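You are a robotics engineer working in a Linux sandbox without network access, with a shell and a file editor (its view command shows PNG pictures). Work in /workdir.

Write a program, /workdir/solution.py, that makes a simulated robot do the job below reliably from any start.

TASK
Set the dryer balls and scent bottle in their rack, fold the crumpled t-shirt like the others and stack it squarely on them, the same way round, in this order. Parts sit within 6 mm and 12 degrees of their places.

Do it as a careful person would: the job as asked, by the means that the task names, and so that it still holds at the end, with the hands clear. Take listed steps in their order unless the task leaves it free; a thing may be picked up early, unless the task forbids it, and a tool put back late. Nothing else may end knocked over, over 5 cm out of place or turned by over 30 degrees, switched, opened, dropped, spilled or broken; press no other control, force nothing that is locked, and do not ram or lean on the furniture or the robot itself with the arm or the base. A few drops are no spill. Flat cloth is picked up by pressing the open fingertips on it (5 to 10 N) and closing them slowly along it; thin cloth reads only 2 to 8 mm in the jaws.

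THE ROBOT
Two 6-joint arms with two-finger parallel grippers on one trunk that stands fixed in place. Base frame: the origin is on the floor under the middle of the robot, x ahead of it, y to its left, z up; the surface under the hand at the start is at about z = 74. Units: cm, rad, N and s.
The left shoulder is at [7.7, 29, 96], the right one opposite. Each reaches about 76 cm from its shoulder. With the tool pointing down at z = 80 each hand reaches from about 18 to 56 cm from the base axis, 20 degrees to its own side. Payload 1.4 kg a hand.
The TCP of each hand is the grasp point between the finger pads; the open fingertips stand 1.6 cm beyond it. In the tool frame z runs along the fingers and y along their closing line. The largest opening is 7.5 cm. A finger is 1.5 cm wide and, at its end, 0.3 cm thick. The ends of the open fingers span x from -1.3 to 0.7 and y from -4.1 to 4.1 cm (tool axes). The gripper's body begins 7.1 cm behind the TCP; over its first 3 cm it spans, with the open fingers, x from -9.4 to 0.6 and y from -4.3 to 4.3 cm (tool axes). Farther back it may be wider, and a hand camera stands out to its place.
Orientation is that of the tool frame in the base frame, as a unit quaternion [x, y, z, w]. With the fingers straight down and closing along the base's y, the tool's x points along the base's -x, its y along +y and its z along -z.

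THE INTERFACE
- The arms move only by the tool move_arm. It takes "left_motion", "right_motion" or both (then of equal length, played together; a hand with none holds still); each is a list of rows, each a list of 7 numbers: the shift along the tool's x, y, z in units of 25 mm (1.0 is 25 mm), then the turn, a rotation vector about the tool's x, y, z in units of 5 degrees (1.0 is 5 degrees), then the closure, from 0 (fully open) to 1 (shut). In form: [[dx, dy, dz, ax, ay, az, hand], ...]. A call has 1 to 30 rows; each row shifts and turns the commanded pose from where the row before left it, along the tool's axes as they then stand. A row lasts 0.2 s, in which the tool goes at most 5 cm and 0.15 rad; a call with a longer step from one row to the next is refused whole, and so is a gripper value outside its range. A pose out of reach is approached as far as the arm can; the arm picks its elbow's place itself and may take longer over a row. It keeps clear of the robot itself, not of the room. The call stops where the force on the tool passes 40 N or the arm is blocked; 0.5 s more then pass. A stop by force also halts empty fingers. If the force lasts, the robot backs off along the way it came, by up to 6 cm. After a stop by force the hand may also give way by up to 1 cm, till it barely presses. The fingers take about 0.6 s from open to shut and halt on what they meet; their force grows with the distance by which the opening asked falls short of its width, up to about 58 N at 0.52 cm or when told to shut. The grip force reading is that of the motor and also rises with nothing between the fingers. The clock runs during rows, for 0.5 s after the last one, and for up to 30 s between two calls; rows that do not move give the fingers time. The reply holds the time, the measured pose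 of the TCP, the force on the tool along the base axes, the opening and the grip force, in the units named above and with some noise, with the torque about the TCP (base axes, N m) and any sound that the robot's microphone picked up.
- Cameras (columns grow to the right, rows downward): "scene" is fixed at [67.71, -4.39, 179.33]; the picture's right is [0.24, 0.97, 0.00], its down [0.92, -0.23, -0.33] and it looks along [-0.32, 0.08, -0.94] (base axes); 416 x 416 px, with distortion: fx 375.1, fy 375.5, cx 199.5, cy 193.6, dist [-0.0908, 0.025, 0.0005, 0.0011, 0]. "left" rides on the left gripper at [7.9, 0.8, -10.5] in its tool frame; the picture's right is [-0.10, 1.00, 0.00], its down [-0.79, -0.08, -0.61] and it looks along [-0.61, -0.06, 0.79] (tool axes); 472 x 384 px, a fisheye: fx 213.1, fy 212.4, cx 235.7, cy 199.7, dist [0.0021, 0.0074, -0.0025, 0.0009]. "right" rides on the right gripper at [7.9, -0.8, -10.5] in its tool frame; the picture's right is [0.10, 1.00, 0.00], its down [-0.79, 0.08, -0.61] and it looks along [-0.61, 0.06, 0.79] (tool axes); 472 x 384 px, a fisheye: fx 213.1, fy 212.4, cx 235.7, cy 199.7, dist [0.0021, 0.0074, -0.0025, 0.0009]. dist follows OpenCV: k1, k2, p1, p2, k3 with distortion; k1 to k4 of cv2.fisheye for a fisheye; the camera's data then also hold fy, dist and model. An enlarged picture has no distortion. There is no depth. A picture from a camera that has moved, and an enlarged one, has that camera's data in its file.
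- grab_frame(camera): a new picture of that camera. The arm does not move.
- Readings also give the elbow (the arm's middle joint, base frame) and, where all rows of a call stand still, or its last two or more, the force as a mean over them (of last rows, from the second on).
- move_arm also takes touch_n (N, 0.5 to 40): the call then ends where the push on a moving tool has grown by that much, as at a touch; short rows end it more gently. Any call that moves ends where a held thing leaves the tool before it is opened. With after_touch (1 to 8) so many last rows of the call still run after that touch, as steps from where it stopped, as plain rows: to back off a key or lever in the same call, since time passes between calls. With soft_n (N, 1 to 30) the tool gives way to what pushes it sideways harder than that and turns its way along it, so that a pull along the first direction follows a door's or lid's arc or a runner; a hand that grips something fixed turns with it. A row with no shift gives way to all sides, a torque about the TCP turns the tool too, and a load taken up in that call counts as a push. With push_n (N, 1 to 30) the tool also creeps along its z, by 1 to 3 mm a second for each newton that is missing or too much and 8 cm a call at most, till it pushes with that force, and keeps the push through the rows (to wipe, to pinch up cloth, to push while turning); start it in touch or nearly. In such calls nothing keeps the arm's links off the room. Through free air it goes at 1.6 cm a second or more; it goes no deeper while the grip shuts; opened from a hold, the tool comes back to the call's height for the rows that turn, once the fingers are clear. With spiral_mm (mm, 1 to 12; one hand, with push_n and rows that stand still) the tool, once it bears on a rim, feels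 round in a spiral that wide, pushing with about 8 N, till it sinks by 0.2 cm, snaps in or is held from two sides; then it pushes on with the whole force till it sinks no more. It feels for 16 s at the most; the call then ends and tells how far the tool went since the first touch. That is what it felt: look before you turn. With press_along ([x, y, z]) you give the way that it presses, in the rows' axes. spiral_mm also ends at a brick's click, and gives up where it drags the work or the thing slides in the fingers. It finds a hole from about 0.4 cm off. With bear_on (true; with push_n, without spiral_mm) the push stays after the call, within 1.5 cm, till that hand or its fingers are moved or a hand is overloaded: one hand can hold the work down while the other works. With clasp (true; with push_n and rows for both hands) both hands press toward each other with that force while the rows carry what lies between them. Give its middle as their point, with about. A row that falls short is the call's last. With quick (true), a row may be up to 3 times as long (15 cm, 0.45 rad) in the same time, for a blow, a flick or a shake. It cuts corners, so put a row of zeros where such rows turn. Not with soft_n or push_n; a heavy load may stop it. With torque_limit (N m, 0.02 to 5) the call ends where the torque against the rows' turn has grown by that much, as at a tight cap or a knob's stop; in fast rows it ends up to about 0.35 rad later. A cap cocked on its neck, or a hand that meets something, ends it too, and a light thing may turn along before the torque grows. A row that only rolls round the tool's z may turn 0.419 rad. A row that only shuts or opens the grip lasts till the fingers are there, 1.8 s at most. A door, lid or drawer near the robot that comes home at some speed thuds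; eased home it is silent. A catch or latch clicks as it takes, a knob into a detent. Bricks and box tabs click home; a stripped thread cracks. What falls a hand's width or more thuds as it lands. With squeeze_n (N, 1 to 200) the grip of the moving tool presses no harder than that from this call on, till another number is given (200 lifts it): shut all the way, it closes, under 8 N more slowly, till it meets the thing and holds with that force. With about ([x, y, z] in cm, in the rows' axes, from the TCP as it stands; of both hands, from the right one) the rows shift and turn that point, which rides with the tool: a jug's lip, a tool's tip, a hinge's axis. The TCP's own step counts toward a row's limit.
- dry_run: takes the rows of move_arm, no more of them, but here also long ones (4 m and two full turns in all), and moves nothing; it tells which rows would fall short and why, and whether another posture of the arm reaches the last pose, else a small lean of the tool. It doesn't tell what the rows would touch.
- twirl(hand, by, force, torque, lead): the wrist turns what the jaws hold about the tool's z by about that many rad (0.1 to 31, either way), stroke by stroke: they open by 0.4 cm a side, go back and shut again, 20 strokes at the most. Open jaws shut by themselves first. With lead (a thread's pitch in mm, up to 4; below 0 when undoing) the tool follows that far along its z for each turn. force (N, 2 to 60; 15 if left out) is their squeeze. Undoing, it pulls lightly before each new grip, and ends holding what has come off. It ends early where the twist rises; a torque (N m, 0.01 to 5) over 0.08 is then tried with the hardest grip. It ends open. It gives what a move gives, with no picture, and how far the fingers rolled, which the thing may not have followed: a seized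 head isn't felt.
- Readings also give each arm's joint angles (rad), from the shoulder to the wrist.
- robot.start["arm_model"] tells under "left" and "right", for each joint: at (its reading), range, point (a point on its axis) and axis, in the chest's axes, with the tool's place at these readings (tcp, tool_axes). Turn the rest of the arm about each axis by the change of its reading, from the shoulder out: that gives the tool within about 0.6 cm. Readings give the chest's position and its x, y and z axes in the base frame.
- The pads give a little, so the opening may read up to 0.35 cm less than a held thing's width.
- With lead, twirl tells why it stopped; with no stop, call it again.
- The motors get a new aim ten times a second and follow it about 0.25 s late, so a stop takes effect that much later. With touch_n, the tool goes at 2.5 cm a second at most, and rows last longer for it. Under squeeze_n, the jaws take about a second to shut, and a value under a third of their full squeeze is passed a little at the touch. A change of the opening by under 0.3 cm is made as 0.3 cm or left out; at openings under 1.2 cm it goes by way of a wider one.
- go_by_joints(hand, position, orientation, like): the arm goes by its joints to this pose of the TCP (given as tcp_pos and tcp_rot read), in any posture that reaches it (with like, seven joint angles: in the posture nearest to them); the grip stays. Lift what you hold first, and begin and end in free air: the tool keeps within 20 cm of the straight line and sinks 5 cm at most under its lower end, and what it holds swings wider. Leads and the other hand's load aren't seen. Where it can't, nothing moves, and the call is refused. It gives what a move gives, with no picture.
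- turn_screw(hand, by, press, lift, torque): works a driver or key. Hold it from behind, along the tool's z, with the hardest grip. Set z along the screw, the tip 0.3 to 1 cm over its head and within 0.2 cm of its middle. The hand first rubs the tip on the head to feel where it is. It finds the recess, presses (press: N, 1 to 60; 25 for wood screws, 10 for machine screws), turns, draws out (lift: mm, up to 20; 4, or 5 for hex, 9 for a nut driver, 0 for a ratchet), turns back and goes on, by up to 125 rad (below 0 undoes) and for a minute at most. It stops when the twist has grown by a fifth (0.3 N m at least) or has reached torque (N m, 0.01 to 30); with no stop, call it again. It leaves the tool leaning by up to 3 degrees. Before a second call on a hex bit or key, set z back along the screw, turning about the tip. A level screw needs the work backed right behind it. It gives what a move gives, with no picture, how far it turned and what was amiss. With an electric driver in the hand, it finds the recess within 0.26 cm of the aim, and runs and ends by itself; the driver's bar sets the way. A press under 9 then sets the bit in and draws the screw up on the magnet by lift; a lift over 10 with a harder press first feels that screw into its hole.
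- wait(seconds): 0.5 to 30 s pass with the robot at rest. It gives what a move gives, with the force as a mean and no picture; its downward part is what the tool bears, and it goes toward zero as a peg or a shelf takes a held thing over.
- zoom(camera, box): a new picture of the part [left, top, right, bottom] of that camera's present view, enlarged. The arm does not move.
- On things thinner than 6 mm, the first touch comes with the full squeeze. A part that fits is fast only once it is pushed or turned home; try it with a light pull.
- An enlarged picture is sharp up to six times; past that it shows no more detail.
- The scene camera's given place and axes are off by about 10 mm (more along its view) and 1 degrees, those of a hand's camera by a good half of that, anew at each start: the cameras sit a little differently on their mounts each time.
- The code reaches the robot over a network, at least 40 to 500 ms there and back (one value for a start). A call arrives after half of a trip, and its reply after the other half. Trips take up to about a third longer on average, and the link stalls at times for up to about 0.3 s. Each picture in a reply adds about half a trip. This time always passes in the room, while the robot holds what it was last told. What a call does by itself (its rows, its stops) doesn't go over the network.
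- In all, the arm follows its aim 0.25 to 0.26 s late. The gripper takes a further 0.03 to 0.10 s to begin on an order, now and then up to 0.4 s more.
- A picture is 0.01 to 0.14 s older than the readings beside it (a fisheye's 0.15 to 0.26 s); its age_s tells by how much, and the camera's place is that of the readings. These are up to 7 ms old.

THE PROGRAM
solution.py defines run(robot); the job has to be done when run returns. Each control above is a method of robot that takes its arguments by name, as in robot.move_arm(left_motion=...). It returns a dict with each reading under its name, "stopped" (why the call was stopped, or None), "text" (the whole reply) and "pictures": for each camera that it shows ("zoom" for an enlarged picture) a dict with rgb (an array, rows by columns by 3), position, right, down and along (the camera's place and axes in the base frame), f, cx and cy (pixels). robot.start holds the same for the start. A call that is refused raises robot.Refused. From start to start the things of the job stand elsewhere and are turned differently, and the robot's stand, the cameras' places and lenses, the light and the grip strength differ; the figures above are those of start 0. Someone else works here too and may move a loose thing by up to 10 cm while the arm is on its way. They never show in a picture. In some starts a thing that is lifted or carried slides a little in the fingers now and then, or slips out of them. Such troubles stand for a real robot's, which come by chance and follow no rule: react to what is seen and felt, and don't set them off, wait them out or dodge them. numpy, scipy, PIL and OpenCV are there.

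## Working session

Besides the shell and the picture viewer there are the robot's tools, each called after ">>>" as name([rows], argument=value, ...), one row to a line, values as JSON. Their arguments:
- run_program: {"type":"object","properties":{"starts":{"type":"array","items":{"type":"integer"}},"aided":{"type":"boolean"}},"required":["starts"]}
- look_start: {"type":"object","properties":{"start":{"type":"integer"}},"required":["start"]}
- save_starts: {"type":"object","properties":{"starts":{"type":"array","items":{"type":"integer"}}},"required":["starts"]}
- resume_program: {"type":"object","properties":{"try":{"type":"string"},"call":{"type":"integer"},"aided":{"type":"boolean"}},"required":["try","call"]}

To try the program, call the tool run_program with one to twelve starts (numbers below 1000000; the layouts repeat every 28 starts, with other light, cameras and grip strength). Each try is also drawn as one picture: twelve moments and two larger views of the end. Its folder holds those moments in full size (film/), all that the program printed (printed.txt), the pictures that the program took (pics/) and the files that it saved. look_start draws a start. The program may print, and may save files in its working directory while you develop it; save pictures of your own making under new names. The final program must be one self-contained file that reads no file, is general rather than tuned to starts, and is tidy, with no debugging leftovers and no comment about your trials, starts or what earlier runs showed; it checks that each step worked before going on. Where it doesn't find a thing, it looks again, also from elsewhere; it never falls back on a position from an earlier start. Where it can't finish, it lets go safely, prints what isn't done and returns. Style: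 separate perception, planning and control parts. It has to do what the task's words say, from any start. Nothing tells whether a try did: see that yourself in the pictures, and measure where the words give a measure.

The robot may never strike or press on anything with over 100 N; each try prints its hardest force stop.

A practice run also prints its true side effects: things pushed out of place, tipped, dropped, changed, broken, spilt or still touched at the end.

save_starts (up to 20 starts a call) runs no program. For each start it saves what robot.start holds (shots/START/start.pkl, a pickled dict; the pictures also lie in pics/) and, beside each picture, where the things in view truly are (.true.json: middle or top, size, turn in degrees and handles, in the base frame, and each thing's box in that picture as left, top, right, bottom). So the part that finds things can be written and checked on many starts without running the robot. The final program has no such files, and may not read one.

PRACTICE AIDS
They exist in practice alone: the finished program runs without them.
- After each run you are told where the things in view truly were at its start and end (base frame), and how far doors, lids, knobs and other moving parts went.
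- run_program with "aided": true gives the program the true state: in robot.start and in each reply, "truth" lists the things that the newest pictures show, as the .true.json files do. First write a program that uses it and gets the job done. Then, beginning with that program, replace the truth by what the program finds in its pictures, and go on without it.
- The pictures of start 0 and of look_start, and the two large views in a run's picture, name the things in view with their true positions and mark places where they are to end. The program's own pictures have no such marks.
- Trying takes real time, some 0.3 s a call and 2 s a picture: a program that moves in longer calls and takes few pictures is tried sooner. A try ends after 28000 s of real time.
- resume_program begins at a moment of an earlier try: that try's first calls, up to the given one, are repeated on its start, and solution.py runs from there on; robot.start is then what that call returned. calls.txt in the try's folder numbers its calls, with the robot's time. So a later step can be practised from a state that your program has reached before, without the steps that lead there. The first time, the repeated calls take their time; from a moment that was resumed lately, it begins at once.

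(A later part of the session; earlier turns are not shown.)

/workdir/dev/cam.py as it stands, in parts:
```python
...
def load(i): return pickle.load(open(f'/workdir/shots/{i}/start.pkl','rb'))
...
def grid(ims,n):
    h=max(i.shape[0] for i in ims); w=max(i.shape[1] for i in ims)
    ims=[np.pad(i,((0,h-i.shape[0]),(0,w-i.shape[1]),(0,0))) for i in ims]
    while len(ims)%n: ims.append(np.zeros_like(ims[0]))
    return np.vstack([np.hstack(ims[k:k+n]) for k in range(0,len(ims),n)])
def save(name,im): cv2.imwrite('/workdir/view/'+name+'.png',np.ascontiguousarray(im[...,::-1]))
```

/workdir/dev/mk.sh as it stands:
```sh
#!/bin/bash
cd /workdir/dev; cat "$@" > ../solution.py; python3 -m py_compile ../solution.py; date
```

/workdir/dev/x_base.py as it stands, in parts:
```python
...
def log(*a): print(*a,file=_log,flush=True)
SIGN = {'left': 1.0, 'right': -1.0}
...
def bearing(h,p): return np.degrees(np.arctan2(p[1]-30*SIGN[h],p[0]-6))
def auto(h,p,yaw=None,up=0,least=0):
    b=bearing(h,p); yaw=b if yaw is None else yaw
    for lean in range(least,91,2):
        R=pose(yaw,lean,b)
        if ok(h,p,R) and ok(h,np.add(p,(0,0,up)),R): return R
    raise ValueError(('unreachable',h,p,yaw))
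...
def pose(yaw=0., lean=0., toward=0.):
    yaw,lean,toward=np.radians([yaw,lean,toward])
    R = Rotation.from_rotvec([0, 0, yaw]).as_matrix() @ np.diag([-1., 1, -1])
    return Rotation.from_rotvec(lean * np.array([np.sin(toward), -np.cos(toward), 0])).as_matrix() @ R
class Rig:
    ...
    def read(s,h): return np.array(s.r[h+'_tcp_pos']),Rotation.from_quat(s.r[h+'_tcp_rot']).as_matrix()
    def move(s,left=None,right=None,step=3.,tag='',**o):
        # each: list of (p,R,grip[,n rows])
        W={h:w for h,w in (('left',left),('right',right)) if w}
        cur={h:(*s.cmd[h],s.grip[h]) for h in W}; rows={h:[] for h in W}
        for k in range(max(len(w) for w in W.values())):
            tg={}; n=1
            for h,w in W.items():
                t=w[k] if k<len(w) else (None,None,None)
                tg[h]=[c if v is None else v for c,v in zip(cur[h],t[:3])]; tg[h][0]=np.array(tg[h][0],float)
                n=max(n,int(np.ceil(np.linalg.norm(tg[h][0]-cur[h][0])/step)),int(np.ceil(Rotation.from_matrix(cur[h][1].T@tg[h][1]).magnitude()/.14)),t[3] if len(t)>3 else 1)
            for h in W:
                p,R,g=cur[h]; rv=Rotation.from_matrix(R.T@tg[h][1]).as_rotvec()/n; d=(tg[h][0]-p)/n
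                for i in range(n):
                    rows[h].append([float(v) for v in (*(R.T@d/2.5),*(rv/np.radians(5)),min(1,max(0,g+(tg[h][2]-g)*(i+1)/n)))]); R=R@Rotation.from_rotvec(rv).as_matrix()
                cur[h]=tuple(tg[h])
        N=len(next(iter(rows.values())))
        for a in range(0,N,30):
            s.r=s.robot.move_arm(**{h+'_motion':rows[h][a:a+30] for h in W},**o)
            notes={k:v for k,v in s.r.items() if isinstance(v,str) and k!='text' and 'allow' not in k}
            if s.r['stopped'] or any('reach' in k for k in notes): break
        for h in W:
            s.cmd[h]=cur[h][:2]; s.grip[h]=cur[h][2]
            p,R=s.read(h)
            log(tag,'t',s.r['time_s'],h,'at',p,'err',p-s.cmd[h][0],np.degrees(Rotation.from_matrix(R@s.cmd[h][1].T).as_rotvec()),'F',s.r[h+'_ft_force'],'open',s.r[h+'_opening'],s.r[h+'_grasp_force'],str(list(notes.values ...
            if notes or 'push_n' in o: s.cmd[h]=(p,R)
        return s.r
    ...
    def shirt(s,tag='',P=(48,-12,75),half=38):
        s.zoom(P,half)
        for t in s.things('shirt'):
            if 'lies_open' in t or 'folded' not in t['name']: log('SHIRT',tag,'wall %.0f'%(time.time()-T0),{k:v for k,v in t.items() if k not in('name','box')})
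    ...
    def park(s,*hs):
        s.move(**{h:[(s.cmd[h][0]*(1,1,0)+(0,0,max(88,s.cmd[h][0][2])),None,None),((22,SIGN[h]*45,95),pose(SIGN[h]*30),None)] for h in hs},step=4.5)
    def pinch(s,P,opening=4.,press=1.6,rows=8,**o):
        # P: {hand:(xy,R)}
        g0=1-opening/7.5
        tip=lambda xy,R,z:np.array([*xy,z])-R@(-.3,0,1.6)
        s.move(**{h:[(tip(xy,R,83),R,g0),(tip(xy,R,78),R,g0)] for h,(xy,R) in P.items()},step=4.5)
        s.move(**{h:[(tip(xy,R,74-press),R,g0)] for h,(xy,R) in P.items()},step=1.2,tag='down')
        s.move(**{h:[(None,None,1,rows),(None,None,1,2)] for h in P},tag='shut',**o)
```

View /workdir/view/a.png

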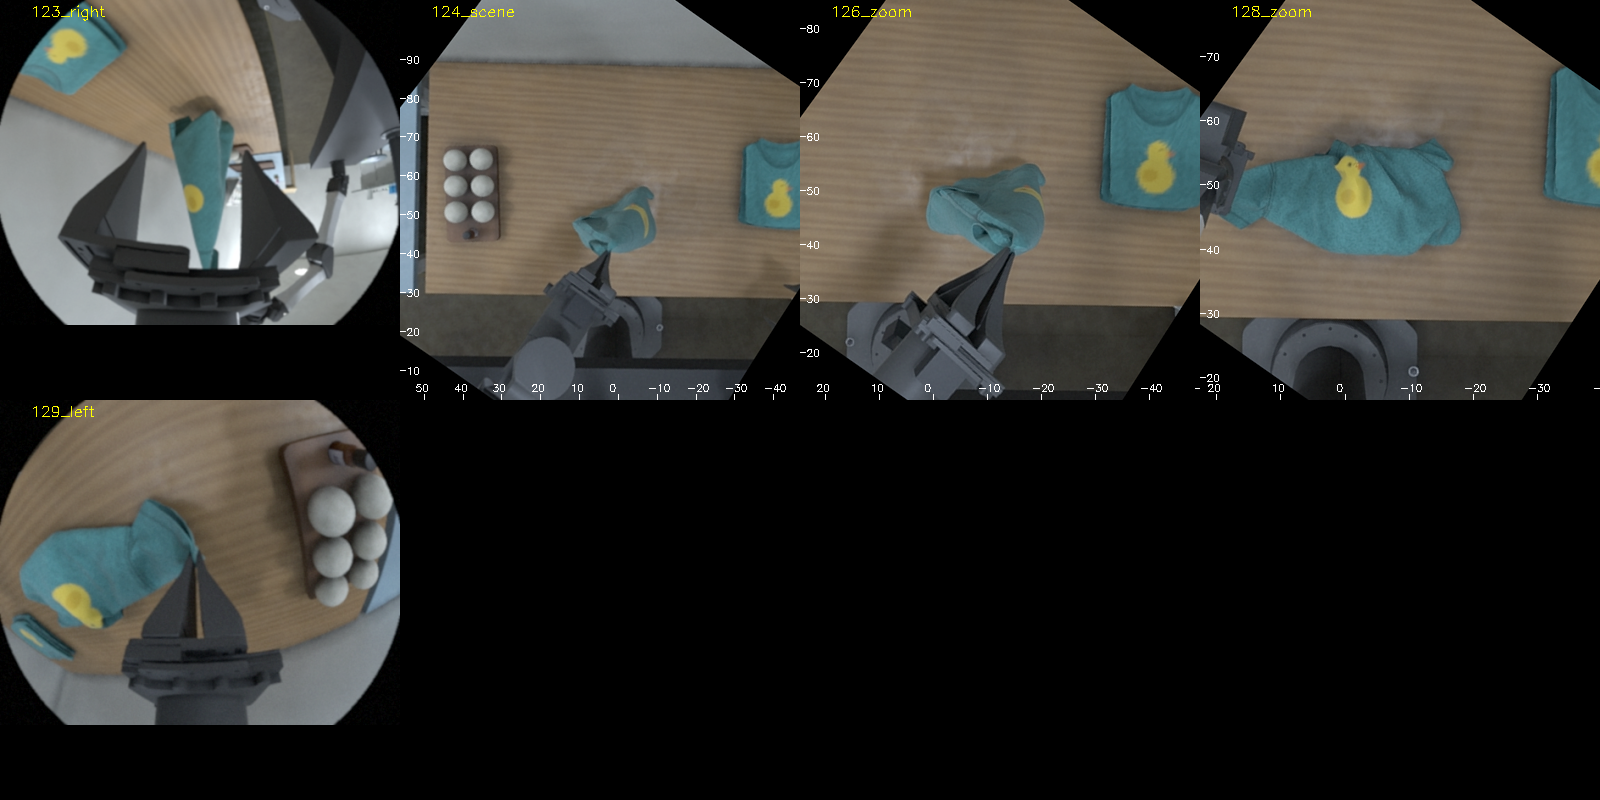

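```bash
cd /workdir/dev; which gcc cc g++ clang tcc; cat > x1.py <<'E'
def run(robot):
    g=Rig(robot); g.grip['left']=1
    xy=(55,-15.5); R=auto('right',(*xy,75),up=6)
    g.pinch({'right':(xy,R)},squeeze_n=200)
    def both(x,y,w,z,**k): return [((x,y+s*w/2,z),auto(h,(x,y+s*w/2,z),**k),1) for h,s in SIGN.items()]
    def path(*P,step=4,**k):
        W=[both(*p,**k) for p in P]; g.move(left=[w[0] for w in W],right=[w[1] for w in W],step=step)
    path((52,0,34,90),(52,0,41,110),(58,0,42,120))
    g.shirt('hang'); robot.grab_frame(camera='left'); robot.grab_frame(camera='right')
    path((66,0,42,112),(66,0,42,105),(50,0,42,87),(34,0,42,79))
    g.shirt('laid',(50,0,75),32)
    g.move(left=[(None,None,.6,3)],right=[(None,None,.6,3)])
    g.park('left','right')
    g.shirt('free',(50,0,75),32)
E
./mk.sh x_base.py x1.py
cat > last.sh <<'E'
#!/bin/bash
cd /workdir; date; R=$(ls -d runs/* | tail -1); cut -c1-${W:-330} $R/log.txt | sed 's/err .* F /F /; s/.corners.: .*.top_z/top_z/' ; tail -1 $R/calls.txt; cd dev; python3 show.py - $1
E
chmod +x last.sh
```

```text
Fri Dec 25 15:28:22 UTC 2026which: no gcc in (/usr/local/sbin:/usr/local/bin:/usr/sbin:/usr/bin:/sbin:/bin)
which: no cc in (/usr/local/sbin:/usr/local/bin:/usr/sbin:/usr/bin:/sbin:/bin)
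which: no g++ in (/usr/local/sbin:/usr/local/bin:/usr/sbin:/usr/bin:/sbin:/bin)
which: no clang in (/usr/local/sbin:/usr/local/bin:/usr/sbin:/usr/bin:/sbin:/bin)
which: no tcc in (/usr/local/sbin:/usr/local/bin:/usr/sbin:/usr/bin:/sbin:/bin)
```

>>> resume_program(try="runs/007_start14", call=103, aided=true)

```text
start 14: the program ran to its end; ended at 227 s after 13 calls; force stops 0; side effects: none; picture: runs/008_start14/film.png
truly, at the start (base frame, cm): wooden ball rack middle [55.9, 34.9, 74.9], turned 93.0 degrees; wool dryer ball middle [47.6, 3.8, 76.6], turned -4.0 degrees; wool dryer ball middle [67.3, 3.4, 76.6], turned -174.0 degrees; wool dryer ball middle [53.1, 21.6, 76.6], turned 3.0 degrees; wool dryer ball middle [41.5, 19.9, 76.6], turned 33.0 degrees; wool dryer ball middle [43.2, -5.8, 76.6], turned 35.0 degrees; wool dryer ball middle [35.1, -21.6, 76.6], turned -111.0 degrees; scent bottle middle [42.5, -15.3, 77.2], turned 22.0 degrees; teal t-shirt middle [57.2, -14.0, 76.2], its own corners (two of the hem, then the upper outer ends) [[52.1, -16.4, 74.3], [57.6, -13.4, 74.2], [60.4, -20.2, 74.1], [52.8, -2.5, 74.1]], the middle of its top edge [61.7, -10.5, 74.2], 22% lying open
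truly, at the end (base frame, cm): wooden ball rack middle [55.9, 34.9, 74.9], turned 93.0 degrees; wool dryer ball middle [57.7, 38.3, 77.5], turned 80.0 degrees; wool dryer ball middle [51.5, 31.4, 77.5], turned -178.0 degrees; wool dryer ball middle [64.5, 32.0, 77.6], turned -44.0 degrees; wool dryer ball middle [64.1, 38.6, 77.5], turned 93.0 degrees; wool dryer ball middle [57.9, 31.6, 77.5], turned 28.0 degrees; wool dryer ball middle [51.2, 38.1, 77.5], turned 0.0 degrees; scent bottle middle [45.8, 34.3, 77.7], turned 94.0 degrees; teal t-shirt middle [40.3, -5.1, 74.7], its own corners (two of the hem, then the upper outer ends) [[59.7, 6.8, 75.1], [55.2, -23.7, 74.4], [36.2, -24.9, 74.2], [33.2, 21.1, 74.6]], the middle of its top edge [43.5, -1.7, 74.6], 63% lying open; folded teal t-shirt middle [59.9, -42.9, 77.1], turned -93.0 degrees; folded teal t-shirt middle [59.8, -42.9, 75.0], turned -96.0 degrees
```

```bash
/workdir/dev/last.sh
```

```text
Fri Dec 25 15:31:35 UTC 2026
 t 197.4 right at [ 55.13 -16.37  80.49] F [0.7, -0.5, 2.1] open 4.03 0.1 
down t 199.1 right at [ 55.06 -16.2   76.24] F [0.5, 0.2, 8.7] open 4.02 0.2 
shut t 212.9 right at [ 55.24 -15.86  76.26] F [-0.7, -0.5, 6.8] open 0.38 60.5 
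 t 216.6 left at [ 58.05  20.72 118.21] F [0.7, -1.8, 1.3] open 0.25 59.6 
 t 216.6 right at [ 58.24 -20.74 118.61] F [-2.4, 0.0, -3.6] open 0.38 60.5 
SHIRT hang wall 123 {'centre': [60.3, -4.7, 107.1], top_z': 118.9, 'own_corners': [[63.2, 6.0, 85.8], [59.3, -22.3, 90.5], [62.7, -23.4, 113.7], [59.0, 20.5, 115.3]], 'lies_open': 0.15, 'neck': [61.5, -1.5, 105.8]}
 t 221.7 left at [33.82 20.68 78.4 ] F [4.0, -2.5, -1.5] open 0.25 60.0 
 t 221.7 right at [ 34.73 -20.78  78.89] F [5.6, 1.3, -3.0] open 0.38 59.7 
SHIRT laid wall 148 {'centre': [40.8, -4.8, 75.1], top_z': 79.3, 'own_corners': [[59.8, 6.7, 75.2], [55.2, -23.7, 74.4], [36.1, -24.7, 74.6], [32.9, 21.5, 76.8]], 'lies_open': 0.6, 'neck': [43.5, -1.5, 74.6]}
 t 224.4 left at [33.64 20.6  78.36] F [-0.8, -0.1, 0.0] open 3.01 0.1 
 t 224.4 right at [ 34.14 -21.24  78.8 ] F [-0.6, 0.4, -1.0] open 2.99 0.0 
 t 227.0 left at [21.32 44.86 94.65] F [1.2, -0.1, -0.6] open 3.01 0.0 
 t 227.0 right at [ 21.96 -44.95  94.63] F [-1.2, 2.2, -1.9] open 2.99 0.1 
SHIRT free wall 166 {'centre': [40.3, -5.1, 74.7], top_z': 78.3, 'own_corners': [[59.7, 6.8, 75.1], [55.2, -23.7, 74.4], [36.2, -24.9, 74.2], [33.2, 21.1, 74.6]], 'lies_open': 0.63, 'neck': [43.5, -1.7, 74.6]}
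116 227.2 s zoom
/workdir/runs/008_start14 7
```

View /workdir/view/a.png

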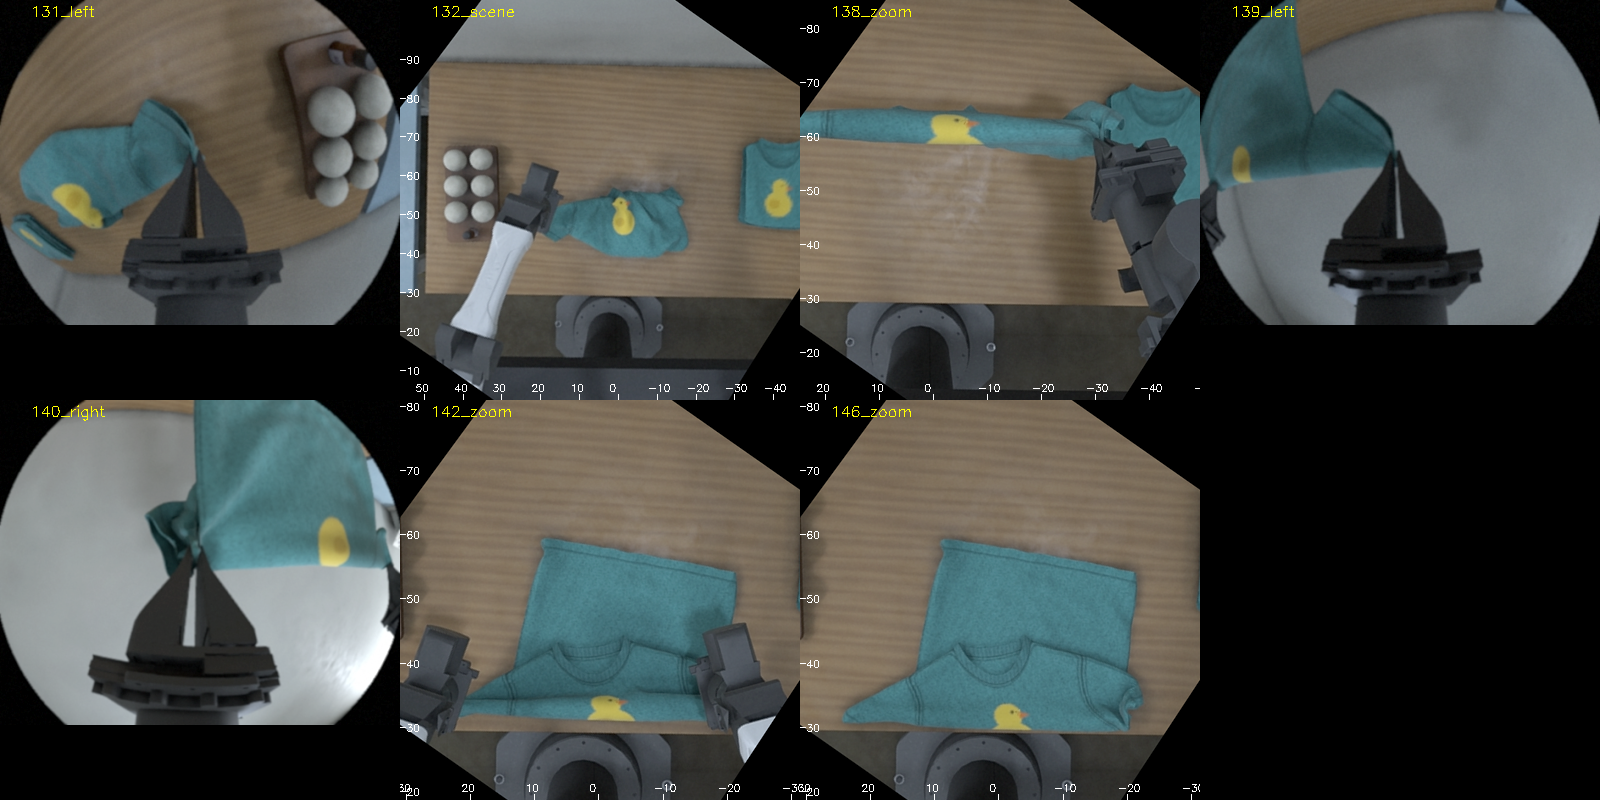

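```bash
cd /workdir/dev; python3 - <<'E'
s=open('x_base.py').read()
s=s.replace("s.move(**{h:[(None,None,1,rows),(None,None,1,2)] for h in P},tag='shut',**o)","s.move(**{h:[(s.cmd[h][0]-(0,0,.3),None,1,rows),(s.cmd[h][0],None,1,3)] for h in P},tag='shut',**o)")
s+='''    def both(s,*P,step=4,**k):
        W=[[((x,y+sg*w/2,z),auto(h,(x,y+sg*w/2,z),**k),1) for h,sg in SIGN.items()] for x,y,w,z in P]
        s.move(left=[w[0] for w in W],right=[w[1] for w in W],step=step)
    def top(s,h,xy,yaw=None,up=6): return xy,auto(h,(*xy,75),yaw,up=up)
'''
open('x_base.py','w').write(s)
E
cat > x1.py <<'E'
def run(robot):
    g=Rig(robot)
    g.pinch({'left':g.top('left',(39.5,8),0),'right':g.top('right',(38.3,-15),0)},opening=3.5)
    robot.grab_frame(camera='left'); robot.grab_frame(camera='right')
    g.both((42,-3,23,90),(55,0,23,110),(66,0,23,118),yaw=0)
    robot.grab_frame(camera='left');  g.shirt('hang'); 
    g.both((70,0,23,112),(52,0,23,90),(33,0,23,78),yaw=0)
    g.move(left=[(g.cmd['left'][0]-(0,0,1),None,.6,3)],right=[(g.cmd['right'][0]-(0,0,1),None,.6,3)])
    g.park('left','right')
    g.shirt('free',(52,0,75),30)
E
./mk.sh x_base.py x1.py
```

```text
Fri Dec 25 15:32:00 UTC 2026
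```

>>> resume_program(try="runs/008_start14", call=116, aided=true)

```text
start 14: the program ran to its end; ended at 256 s after 13 calls; force stops 0; side effects: none; picture: runs/009_start14/film.png
truly, at the start (base frame, cm): wooden ball rack middle [55.9, 34.9, 74.9], turned 93.0 degrees; wool dryer ball middle [47.6, 3.8, 76.6], turned -4.0 degrees; wool dryer ball middle [67.3, 3.4, 76.6], turned -174.0 degrees; wool dryer ball middle [53.1, 21.6, 76.6], turned 3.0 degrees; wool dryer ball middle [41.5, 19.9, 76.6], turned 33.0 degrees; wool dryer ball middle [43.2, -5.8, 76.6], turned 35.0 degrees; wool dryer ball middle [35.1, -21.6, 76.6], turned -111.0 degrees; scent bottle middle [42.5, -15.3, 77.2], turned 22.0 degrees; teal t-shirt middle [57.2, -14.0, 76.2], its own corners (two of the hem, then the upper outer ends) [[52.1, -16.4, 74.3], [57.6, -13.4, 74.2], [60.4, -20.2, 74.1], [52.8, -2.5, 74.1]], the middle of its top edge [61.7, -10.5, 74.2], 22% lying open
truly, at the end (base frame, cm): wooden ball rack middle [55.9, 34.9, 74.9], turned 93.0 degrees; wool dryer ball middle [57.7, 38.3, 77.5], turned 80.0 degrees; wool dryer ball middle [51.5, 31.4, 77.5], turned -178.0 degrees; wool dryer ball middle [64.5, 32.0, 77.6], turned -44.0 degrees; wool dryer ball middle [64.1, 38.6, 77.5], turned 93.0 degrees; wool dryer ball middle [57.9, 31.6, 77.5], turned 28.0 degrees; wool dryer ball middle [51.2, 38.1, 77.5], turned 0.0 degrees; scent bottle middle [45.8, 34.3, 77.7], turned 94.0 degrees; teal t-shirt middle [39.7, 2.1, 75.0], its own corners (two of the hem, then the upper outer ends) [[49.8, 16.9, 74.8], [62.1, -6.5, 74.4], [40.3, -15.3, 75.0], [39.9, 19.7, 75.5]], the middle of its top edge [37.4, 2.2, 76.1], 57% lying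 open; folded teal t-shirt middle [59.9, -42.9, 77.1], turned -93.0 degrees; folded teal t-shirt middle [59.8, -42.9, 75.0], turned -96.0 degrees
```

```bash
/workdir/dev/last.sh
```

```text
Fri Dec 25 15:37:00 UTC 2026
 t 230.9 left at [39.7   7.95 80.64] F [-1.0, 0.4, 0.5] open 3.61 0.0 
 t 230.9 right at [ 38.34 -14.77  80.67] F [-0.2, -1.2, 1.5] open 3.59 0.1 
down t 233.5 left at [39.65  7.56 76.01] F [-1.1, 1.8, 8.6] open 3.28 0.0 
down t 233.5 right at [ 38.24 -14.89  75.92] F [-4.0, -2.1, 7.6] open 3.3 1.6 
shut t 241.5 left at [39.68  7.09 76.01] F [-5.1, 2.3, 6.2] open 0.44 59.6 
shut t 241.5 right at [ 38.25 -14.78  75.9 ] F [-1.1, -0.3, 8.2] open 0.34 22.5 
 t 246.3 left at [ 65.47  11.16 118.19] F [-7.6, 1.6, -3.7] open 0.43 60.1 
 t 246.3 right at [ 65.31 -11.51 119.05] F [5.5, 1.9, 3.9] open 0.34 21.5 
SHIRT hang wall 237 {'centre': [68.1, 2.1, 107.5], top_z': 120.8, 'own_corners': [[70.1, 20.1, 104.2], [70.9, 0.1, 84.8], [71.2, -16.1, 110.0], [68.8, 18.1, 104.3]], 'lies_open': 0.18, 'neck': [71.1, 1.7, 117.2]}
 t 250.9 left at [33.67 10.71 78.31] F [4.4, -2.0, -1.1] open 0.42 59.9 
 t 250.9 right at [ 33.04 -11.3   77.9 ] F [4.6, 2.5, -1.4] open 0.32 21.4 
 t 252.2 left at [33.21 11.11 77.69] F [1.1, -1.5, 1.0] open 2.99 0.1 
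 t 252.2 right at [ 33.02 -11.29  77.76] F [1.9, 0.9, 1.2] open 2.98 0.0 
 t 255.1 left at [21.87 44.53 95.01] F [-1.9, -3.2, -2.4] open 2.99 0.0 
 t 255.1 right at [ 21.48 -45.34  95.09] F [-0.8, 1.8, -1.4] open 2.98 0.1 
SHIRT free wall 271 {'centre': [39.7, 2.1, 75.0], top_z': 78.6, 'own_corners': [[49.8, 16.9, 74.8], [62.1, -6.5, 74.4], [40.3, -15.3, 75.0], [39.9, 19.7, 75.5]], 'lies_open': 0.57, 'neck': [37.4, 2.2, 76.1]}
129 255.3 s zoom
/workdir/runs/009_start14 7
```

View /workdir/view/a.png

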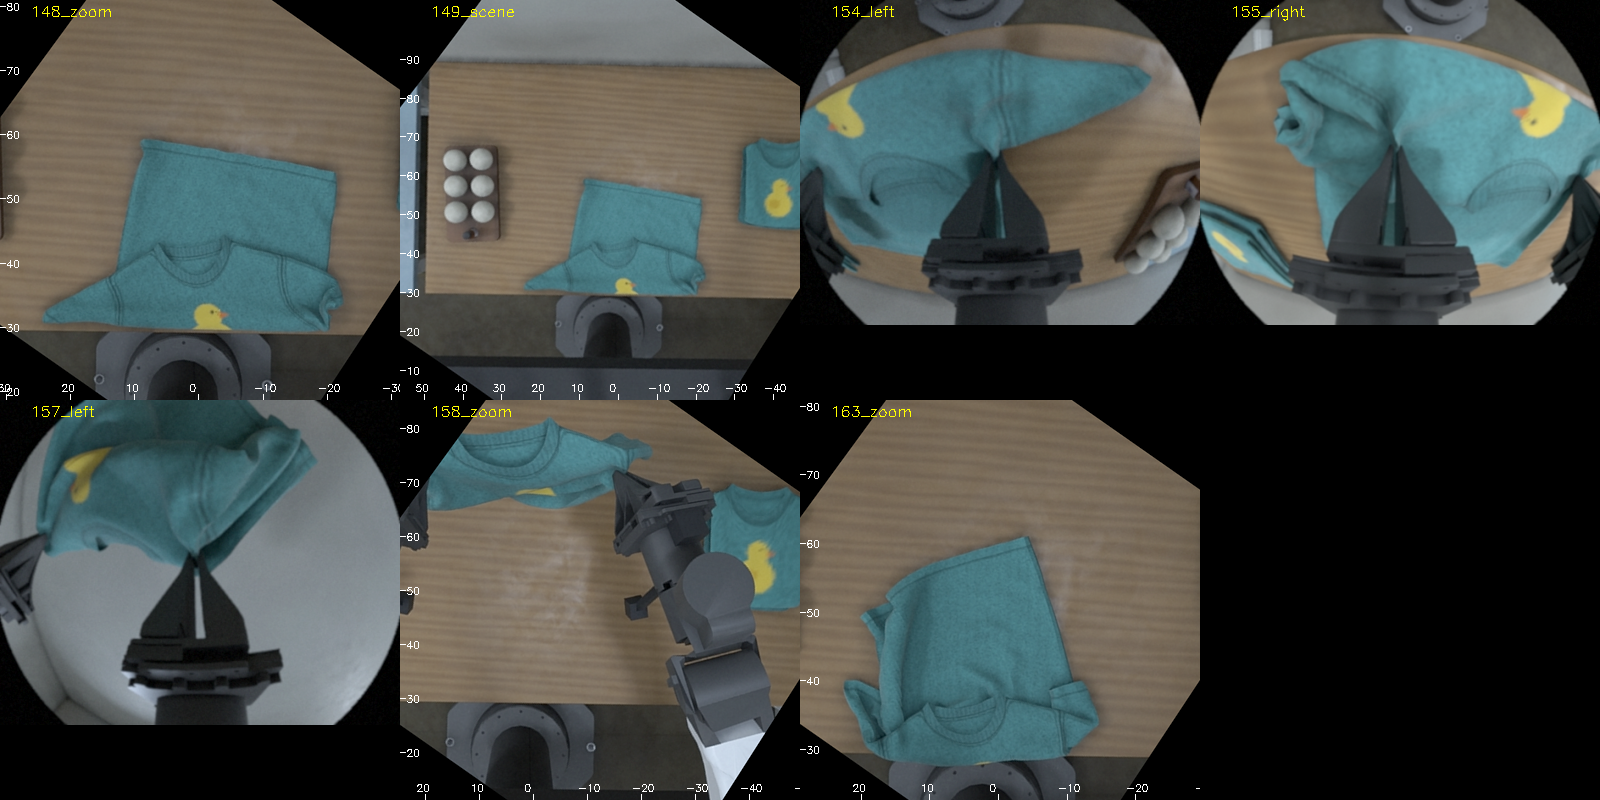

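```bash
cd /workdir/dev; sed -i 's/min(1,max(0,g+(tg\[h\]\[2\]-g)\*(i+1)\/n))/round(min(1,max(0,g+(tg[h][2]-g)*(i+1)\/n)),4)/' x_base.py; grep -c "round(min" x_base.py
sed -i 's/def pinch(s,P,opening=4.,press=1.6,rows=8,/def pinch(s,P,opening=4.,press=1.3,rows=3,/; s/(s.cmd\[h\]\[0\],None,1,3)\]/(s.cmd[h][0],None,1,1)]/' x_base.py
cat > x1.py <<'E'
def run(robot):
    g=Rig(robot)
    g.pinch({'left':g.top('left',(58.2,5.3)),'right':g.top('right',(54.2,-22))},opening=3.)
    robot.grab_frame(camera='left'); robot.grab_frame(camera='right')
    g.both((52,-6,27,90),(50,0,28,110),(55,0,28,122))
    robot.grab_frame(camera='left');  g.shirt('hang'); 
    g.both((68,0,28,118),(68,0,28,110),(52,0,28,90),(33,0,28,78))
    g.move(left=[(g.cmd['left'][0]-(0,0,1),None,.6,1)],right=[(g.cmd['right'][0]-(0,0,1),None,.6,1)])
    g.park('left','right')
    g.shirt('free',(52,0,75),28)
E
./mk.sh x_base.py x1.py
```

```text
1
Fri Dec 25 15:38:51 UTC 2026
```

>>> resume_program(try="runs/008_start14", call=116, aided=true)

```text
start 14: the program ran to its end; ended at 249 s after 13 calls; force stops 0; side effects: none; picture: runs/010_start14/film.png
truly, at the start (base frame, cm): wooden ball rack middle [55.9, 34.9, 74.9], turned 93.0 degrees; wool dryer ball middle [47.6, 3.8, 76.6], turned -4.0 degrees; wool dryer ball middle [67.3, 3.4, 76.6], turned -174.0 degrees; wool dryer ball middle [53.1, 21.6, 76.6], turned 3.0 degrees; wool dryer ball middle [41.5, 19.9, 76.6], turned 33.0 degrees; wool dryer ball middle [43.2, -5.8, 76.6], turned 35.0 degrees; wool dryer ball middle [35.1, -21.6, 76.6], turned -111.0 degrees; scent bottle middle [42.5, -15.3, 77.2], turned 22.0 degrees; teal t-shirt middle [57.2, -14.0, 76.2], its own corners (two of the hem, then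 the upper outer ends) [[52.1, -16.4, 74.3], [57.6, -13.4, 74.2], [60.4, -20.2, 74.1], [52.8, -2.5, 74.1]], the middle of its top edge [61.7, -10.5, 74.2], 22% lying open
truly, at the end (base frame, cm): wooden ball rack middle [55.9, 34.9, 74.9], turned 93.0 degrees; wool dryer ball middle [57.7, 38.3, 77.5], turned 80.0 degrees; wool dryer ball middle [51.5, 31.4, 77.5], turned -178.0 degrees; wool dryer ball middle [64.5, 32.0, 77.6], turned -44.0 degrees; wool dryer ball middle [64.1, 38.6, 77.5], turned 93.0 degrees; wool dryer ball middle [57.9, 31.6, 77.5], turned 28.0 degrees; wool dryer ball middle [51.2, 38.1, 77.5], turned 0.0 degrees; scent bottle middle [45.8, 34.3, 77.7], turned 94.0 degrees; teal t-shirt middle [50.4, 0.1, 74.6], its own corners (two of the hem, then the upper outer ends) [[34.9, 14.2, 76.1], [34.2, -14.2, 76.5], [62.8, -16.3, 76.2], [63.7, 14.8, 76.6]], the middle of its top edge [64.2, 0.4, 74.2], 79% lying open; folded teal t-shirt middle [59.9, -42.9, 77.1], turned -93.0 degrees; folded teal t-shirt middle [59.8, -42.9, 75.0], turned -96.0 degrees
```

```bash
/workdir/dev/last.sh 150:999
```

```text
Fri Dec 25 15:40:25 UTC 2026
 t 231.4 left at [57.57  5.51 80.43] F [2.5, -0.8, 1.5] open 3.01 0.0 
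 t 231.4 right at [ 53.91 -22.28  80.84] F [0.9, -0.8, 1.0] open 2.99 0.1 
down t 233.1 left at [58.16  5.24 76.54] F [0.2, 0.6, 5.7] open 3.01 0.0 
down t 233.1 right at [ 53.97 -22.3   75.84] F [-8.1, -1.5, 2.4] open 2.99 0.2 
shut t 234.7 left at [58.34  4.85 76.53] F [-2.4, 0.4, 4.2] open 0.25 13.8 
shut t 234.7 right at [ 53.99 -22.12  75.87] F [-1.2, 0.0, 4.0] open 0.32 20.0 
 t 239.2 left at [ 54.93  13.59 121.58] F [0.5, -0.6, -0.8] open 0.24 13.4 
 t 239.2 right at [ 54.76 -14.19 121.7 ] F [7.8, 3.0, 7.7] open 0.32 19.3 
SHIRT hang wall 38 {'centre': [55.0, -0.5, 98.4], top_z': 121.8, 'own_corners': [[58.0, 12.7, 120.1], [56.4, -13.7, 120.9], [55.9, -19.0, 85.5], [56.1, 15.5, 85.6]], 'lies_open': 0.19, 'neck': [54.1, 1.1, 79.0]}
 t 244.5 left at [33.42 13.82 77.9 ] F [4.5, -2.7, -2.0] open 0.24 13.8 
 t 244.5 right at [ 33.01 -13.85  78.16] F [4.2, 3.3, -2.8] open 0.32 18.9 
 t 245.9 left at [33.43 13.71 77.68] F [-0.1, 0.2, 0.5] open 3.04 0.1 
 t 245.9 right at [ 33.13 -13.78  77.82] F [-0.5, 0.0, 2.4] open 3.02 0.0 
 t 248.9 left at [21.88 44.86 95.11] F [-3.4, -2.7, -2.5] open 3.04 0.0 
 t 248.9 right at [ 21.78 -45.2   95.27] F [-2.7, 2.7, -1.6] open 3.02 0.1 
SHIRT free wall 68 {'centre': [50.4, 0.1, 74.6], top_z': 77.0, 'own_corners': [[34.9, 14.2, 76.1], [34.2, -14.2, 76.5], [62.8, -16.3, 76.2], [63.7, 14.8, 76.6]], 'lies_open': 0.79, 'neck': [64.2, 0.4, 74.2]}
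129 249.1 s zoom
/workdir/runs/010_start14 6
```

View /workdir/view/a.png

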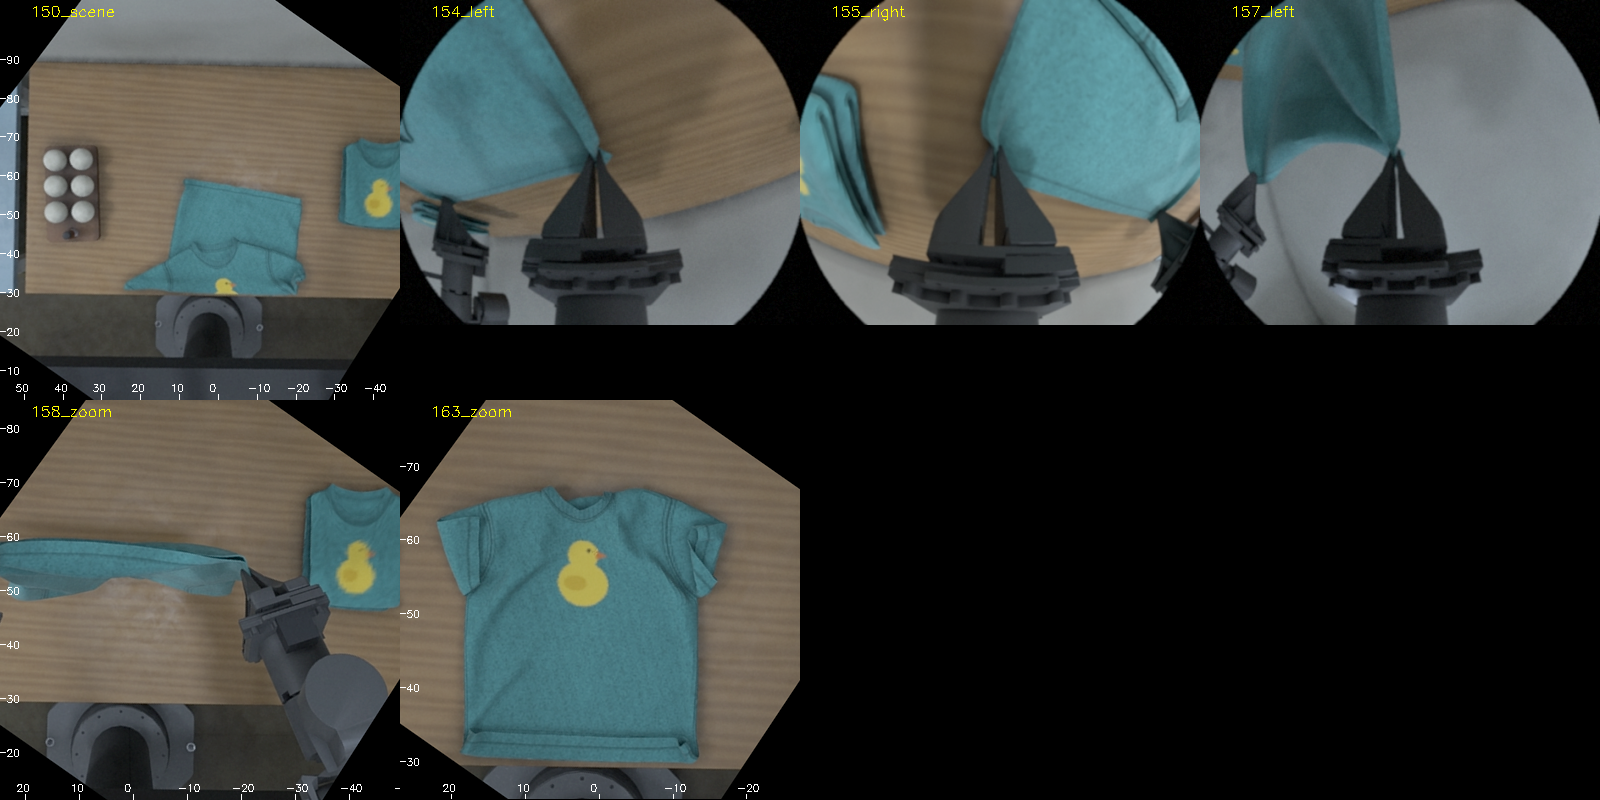

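```bash
cd /workdir/dev; sed -i 's/s.move(\*\*{h:\[(s.cmd\[h\]\[0\]-(0,0,.3),None,1,rows),(s.cmd\[h\]\[0\],None,1,1)\]/s.move(**{h:[(s.cmd[h][0]-(0,0,.3),None,.82,rows),(None,None,1,1)]/' x_base.py
sed -i "s/def move(s,left=None,right=None,step=3.,tag='',\*\*o):/def move(s,left=None,right=None,step=3.,tag='',turn=.14,**o):/; s/magnitude()\/.14/magnitude()\/turn/" x_base.py
cat > x1.py <<'E'
def run(robot):
    g=Rig(robot)
    g.pinch({'left':g.top('left',(58.7,5.7)),'right':g.top('right',(54.6,-22.5))},opening=3.)
    g.both((50,-6,27,90),(42,0,28.5,110),(36,0,28.5,121))
    robot.wait(seconds=1)
    def W(*P): 
        return {h:[((x,sg*14.3,z),pose(bearing(h,(50,sg*14)),lean,bearing(h,(50,sg*14))),1,n) for x,z,lean,n in P] for h,sg in SIGN.items()}
    g.move(**W((36,121,65,2)))
    g.move(**W((47,121,68,1),(60,119,72,1),(56,106,60,1),(50,94,48,1),(45,87,40,1),(40,82,36,1),(37,80,36,1),(34,77.5,36,2),(31,76,36,2)),step=15,turn=.44,quick=True)
    g.shirt('held',(52,0,75),28)
    g.move(left=[(None,None,.6,1)],right=[(None,None,.6,1)])
    g.move(**{h:[(g.cmd[h][0]+(-4,0,2),None,None)] for h in SIGN})
    g.park('left','right')
    g.shirt('free',(52,0,75),28)
E
./mk.sh x_base.py x1.py
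```

```text
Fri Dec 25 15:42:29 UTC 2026
```

>>> resume_program(try="runs/008_start14", call=116, aided=true)

```text
start 14: the program ran to its end; ended at 255 s after 13 calls; force stops 0; side effects: none; picture: runs/011_start14/film.png
truly, at the start (base frame, cm): wooden ball rack middle [55.9, 34.9, 74.9], turned 93.0 degrees; wool dryer ball middle [47.6, 3.8, 76.6], turned -4.0 degrees; wool dryer ball middle [67.3, 3.4, 76.6], turned -174.0 degrees; wool dryer ball middle [53.1, 21.6, 76.6], turned 3.0 degrees; wool dryer ball middle [41.5, 19.9, 76.6], turned 33.0 degrees; wool dryer ball middle [43.2, -5.8, 76.6], turned 35.0 degrees; wool dryer ball middle [35.1, -21.6, 76.6], turned -111.0 degrees; scent bottle middle [42.5, -15.3, 77.2], turned 22.0 degrees; teal t-shirt middle [57.2, -14.0, 76.2], its own corners (two of the hem, then the upper outer ends) [[52.1, -16.4, 74.3], [57.6, -13.4, 74.2], [60.4, -20.2, 74.1], [52.8, -2.5, 74.1]], the middle of its top edge [61.7, -10.5, 74.2], 22% lying open
truly, at the end (base frame, cm): wooden ball rack middle [55.9, 34.9, 74.9], turned 93.0 degrees; wool dryer ball middle [57.7, 38.3, 77.5], turned 80.0 degrees; wool dryer ball middle [51.5, 31.4, 77.5], turned -178.0 degrees; wool dryer ball middle [64.5, 32.0, 77.6], turned -44.0 degrees; wool dryer ball middle [64.1, 38.6, 77.5], turned 93.0 degrees; wool dryer ball middle [57.9, 31.6, 77.5], turned 28.0 degrees; wool dryer ball middle [51.2, 38.1, 77.5], turned 0.0 degrees; scent bottle middle [45.8, 34.3, 77.7], turned 94.0 degrees; teal t-shirt middle [46.0, -0.6, 75.0], its own corners (two of the hem, then the upper outer ends) [[33.0, 13.6, 77.1], [32.8, -15.1, 76.0], [55.5, -19.7, 74.1], [52.0, 12.9, 74.1]], the middle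 of its top edge [39.6, -1.4, 74.2], 54% lying open; folded teal t-shirt middle [59.9, -42.9, 77.1], turned -93.0 degrees; folded teal t-shirt middle [59.8, -42.9, 75.0], turned -96.0 degrees
```

```bash
/workdir/dev/last.sh 151:999
```

```text
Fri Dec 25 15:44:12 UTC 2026
 t 231.4 left at [58.1   5.93 80.65] F [1.4, -0.3, 1.7] open 3.01 0.0 
 t 231.4 right at [ 54.11 -22.76  80.54] F [7.7, 0.1, -0.3] open 2.99 0.1 
down t 233.1 left at [58.63  5.69 76.55] F [-3.5, 2.3, 6.0] open 3.01 0.0 
down t 233.1 right at [ 54.51 -22.7   75.85] F [-4.8, -0.9, 2.8] open 2.99 0.2 
shut t 239.7 left at [58.81  5.39 76.53] F [-1.6, 0.3, 5.4] open 0.31 6.8 
shut t 239.7 right at [ 54.5  -22.45  75.87] F [5.5, 0.7, 4.2] open 0.34 13.4 
 t 243.5 left at [ 36.07  14.17 120.8 ] F [-2.4, 1.8, -5.5] open 0.19 59.6 
 t 243.5 right at [ 35.55 -14.49 121.16] F [2.6, -0.4, 1.6] open 0.34 13.1 
 t 246.5 left at [ 36.02  14.07 121.05] F [1.3, -1.2, 4.8] open 0.19 60.3 
 t 246.5 right at [ 35.65 -14.52 121.19] F [2.3, 0.3, 4.3] open 0.34 12.6 
 t 249.4 left at [31.87 13.61 76.89] F [3.2, -0.1, 0.8] open 0.18 59.8 
 t 249.4 right at [ 31.51 -14.14  76.99] F [1.3, -0.4, 4.0] open 0.34 12.2 
SHIRT held wall 65 {'centre': [46.0, -0.6, 75.0], top_z': 78.4, 'own_corners': [[33.8, 14.1, 75.3], [33.3, -14.4, 75.3], [55.5, -19.7, 74.1], [52.0, 12.9, 74.1]], 'lies_open': 0.52, 'neck': [39.6, -1.4, 74.2]}
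 t 250.8 left at [31.51 13.84 76.69] F [0.2, 1.7, 2.4] open 2.98 0.1 
 t 250.8 right at [ 31.33 -14.28  76.86] F [0.2, -1.6, 3.3] open 3.04 0.0 
 t 251.7 left at [31.51 13.84 76.69] F [0.5, 1.5, 1.5] open 2.98 0.1 ["row 1 (row 1: the arm would meet the robot's body; short by 2.2 cm and 0.0 rad)"]
 t 251.7 right at [ 31.33 -14.28  76.86] F [0.2, -0.2, 2.0] open 3.04 0.1 ["row 1 (row 1: the arm would meet the robot's body; short by 2.2 cm and 0.0 rad)"]
 t 254.7 left at [21.86 44.74 95.26] F [-2.5, -3.3, -1.7] open 2.98 0.0 
 t 254.7 right at [ 21.68 -44.55  95.13] F [-2.0, 2.3, -2.0] open 3.04 0.0 
SHIRT free wall 77 {'centre': [46.0, -0.6, 75.0], top_z': 78.4, 'own_corners': [[33.0, 13.6, 77.1], [32.8, -15.1, 76.0], [55.5, -19.7, 74.1], [52.0, 12.9, 74.1]], 'lies_open': 0.54, 'neck': [39.6, -1.4, 74.2]}
129 254.9 s zoom
/workdir/runs/011_start14 2
```

View /workdir/view/a.png

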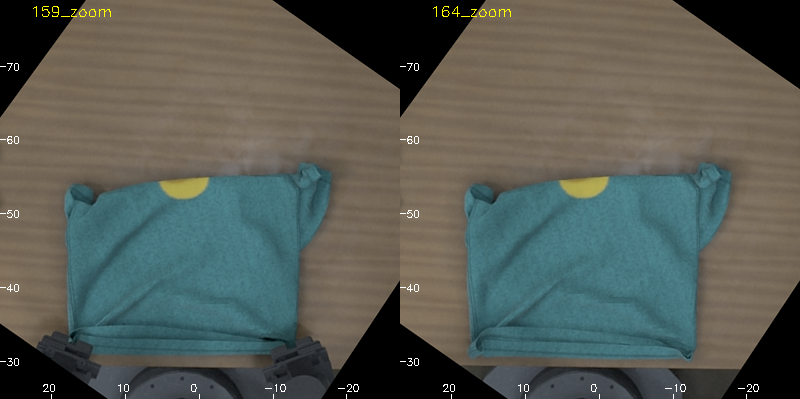

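```bash
cd /workdir/dev; python3 -c "
from cam import *
ims=[]
for i in range(28):
    s=load(i)
    a=top(s['pictures']['right'],78,(10,90),(-95,-15),2.5).copy(); b=top(s['pictures']['scene'],78,(10,90),(-95,-15),2.5)
    m=b.sum(2)>0; a[m]=(b[m]*.7+a[m]*.3)
    for k in range(0,200,25): a[k,::3]=255; a[::3,k]=255
    cv2.putText(a,str(i),(5,20),0,.7,(255,255,0),2); ims.append(a)
save('a',grid(ims,7))
"
```

```text
(no output)
```

View /workdir/view/a.png

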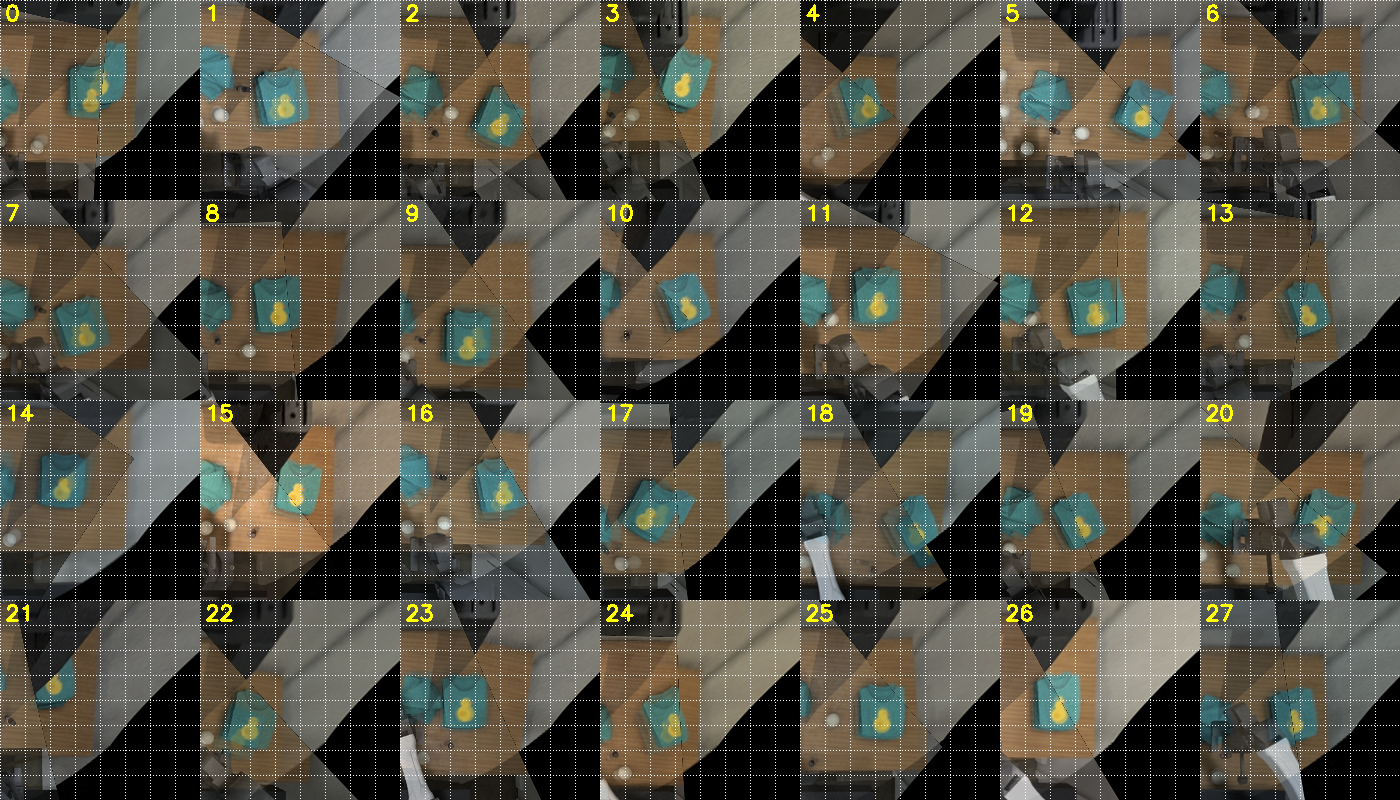

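```bash
cd /workdir/dev; python3 - <<'E'
s=open('x_base.py').read()
i=s.index("        s.move(**{h:[(s.cmd[h][0]-(0,0,.3)"); j=s.index("\n",i)
s=s[:i]+"        s.move(**{h:[(None,None,1,1)] for h in P},tag='shut',squeeze_n=40)"+s[j:]
open('x_base.py','w').write(s)
E
cat > x1.py <<'E'
def run(robot):
    g=Rig(robot)
    g.pinch({'left':g.top('left',(59,6)),'right':g.top('right',(54.8,-22.7))},opening=3.)
    g.both((50,-6,27,90),(44,0,29,110),(40,0,29,122))
    def W(*P): 
        return {h:[((x,sg*14.5,z),pose(bearing(h,(50,sg*14)),lean,bearing(h,(50,sg*14))),1,n) for x,z,lean,n in P] for h,sg in SIGN.items()}
    g.move(**W((40,122,70,4)))
    g.move(**W((50,121,72,1),(61,119,76,1),(62,117,76,1),(60,105,62,1),(56,93,48,1),(50,85,40,1),(44,80,35,1),(39,77.5,33,2),(33,76,30,3)),step=15,turn=.44,quick=True)
    g.shirt('held',(52,0,75),28)
    g.move(left=[(None,None,.6,1)],right=[(None,None,.6,1)])
    g.park('left','right')
    g.shirt('free',(52,0,75),28)
E
./mk.sh x_base.py x1.py
```

```text
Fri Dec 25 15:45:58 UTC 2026
```

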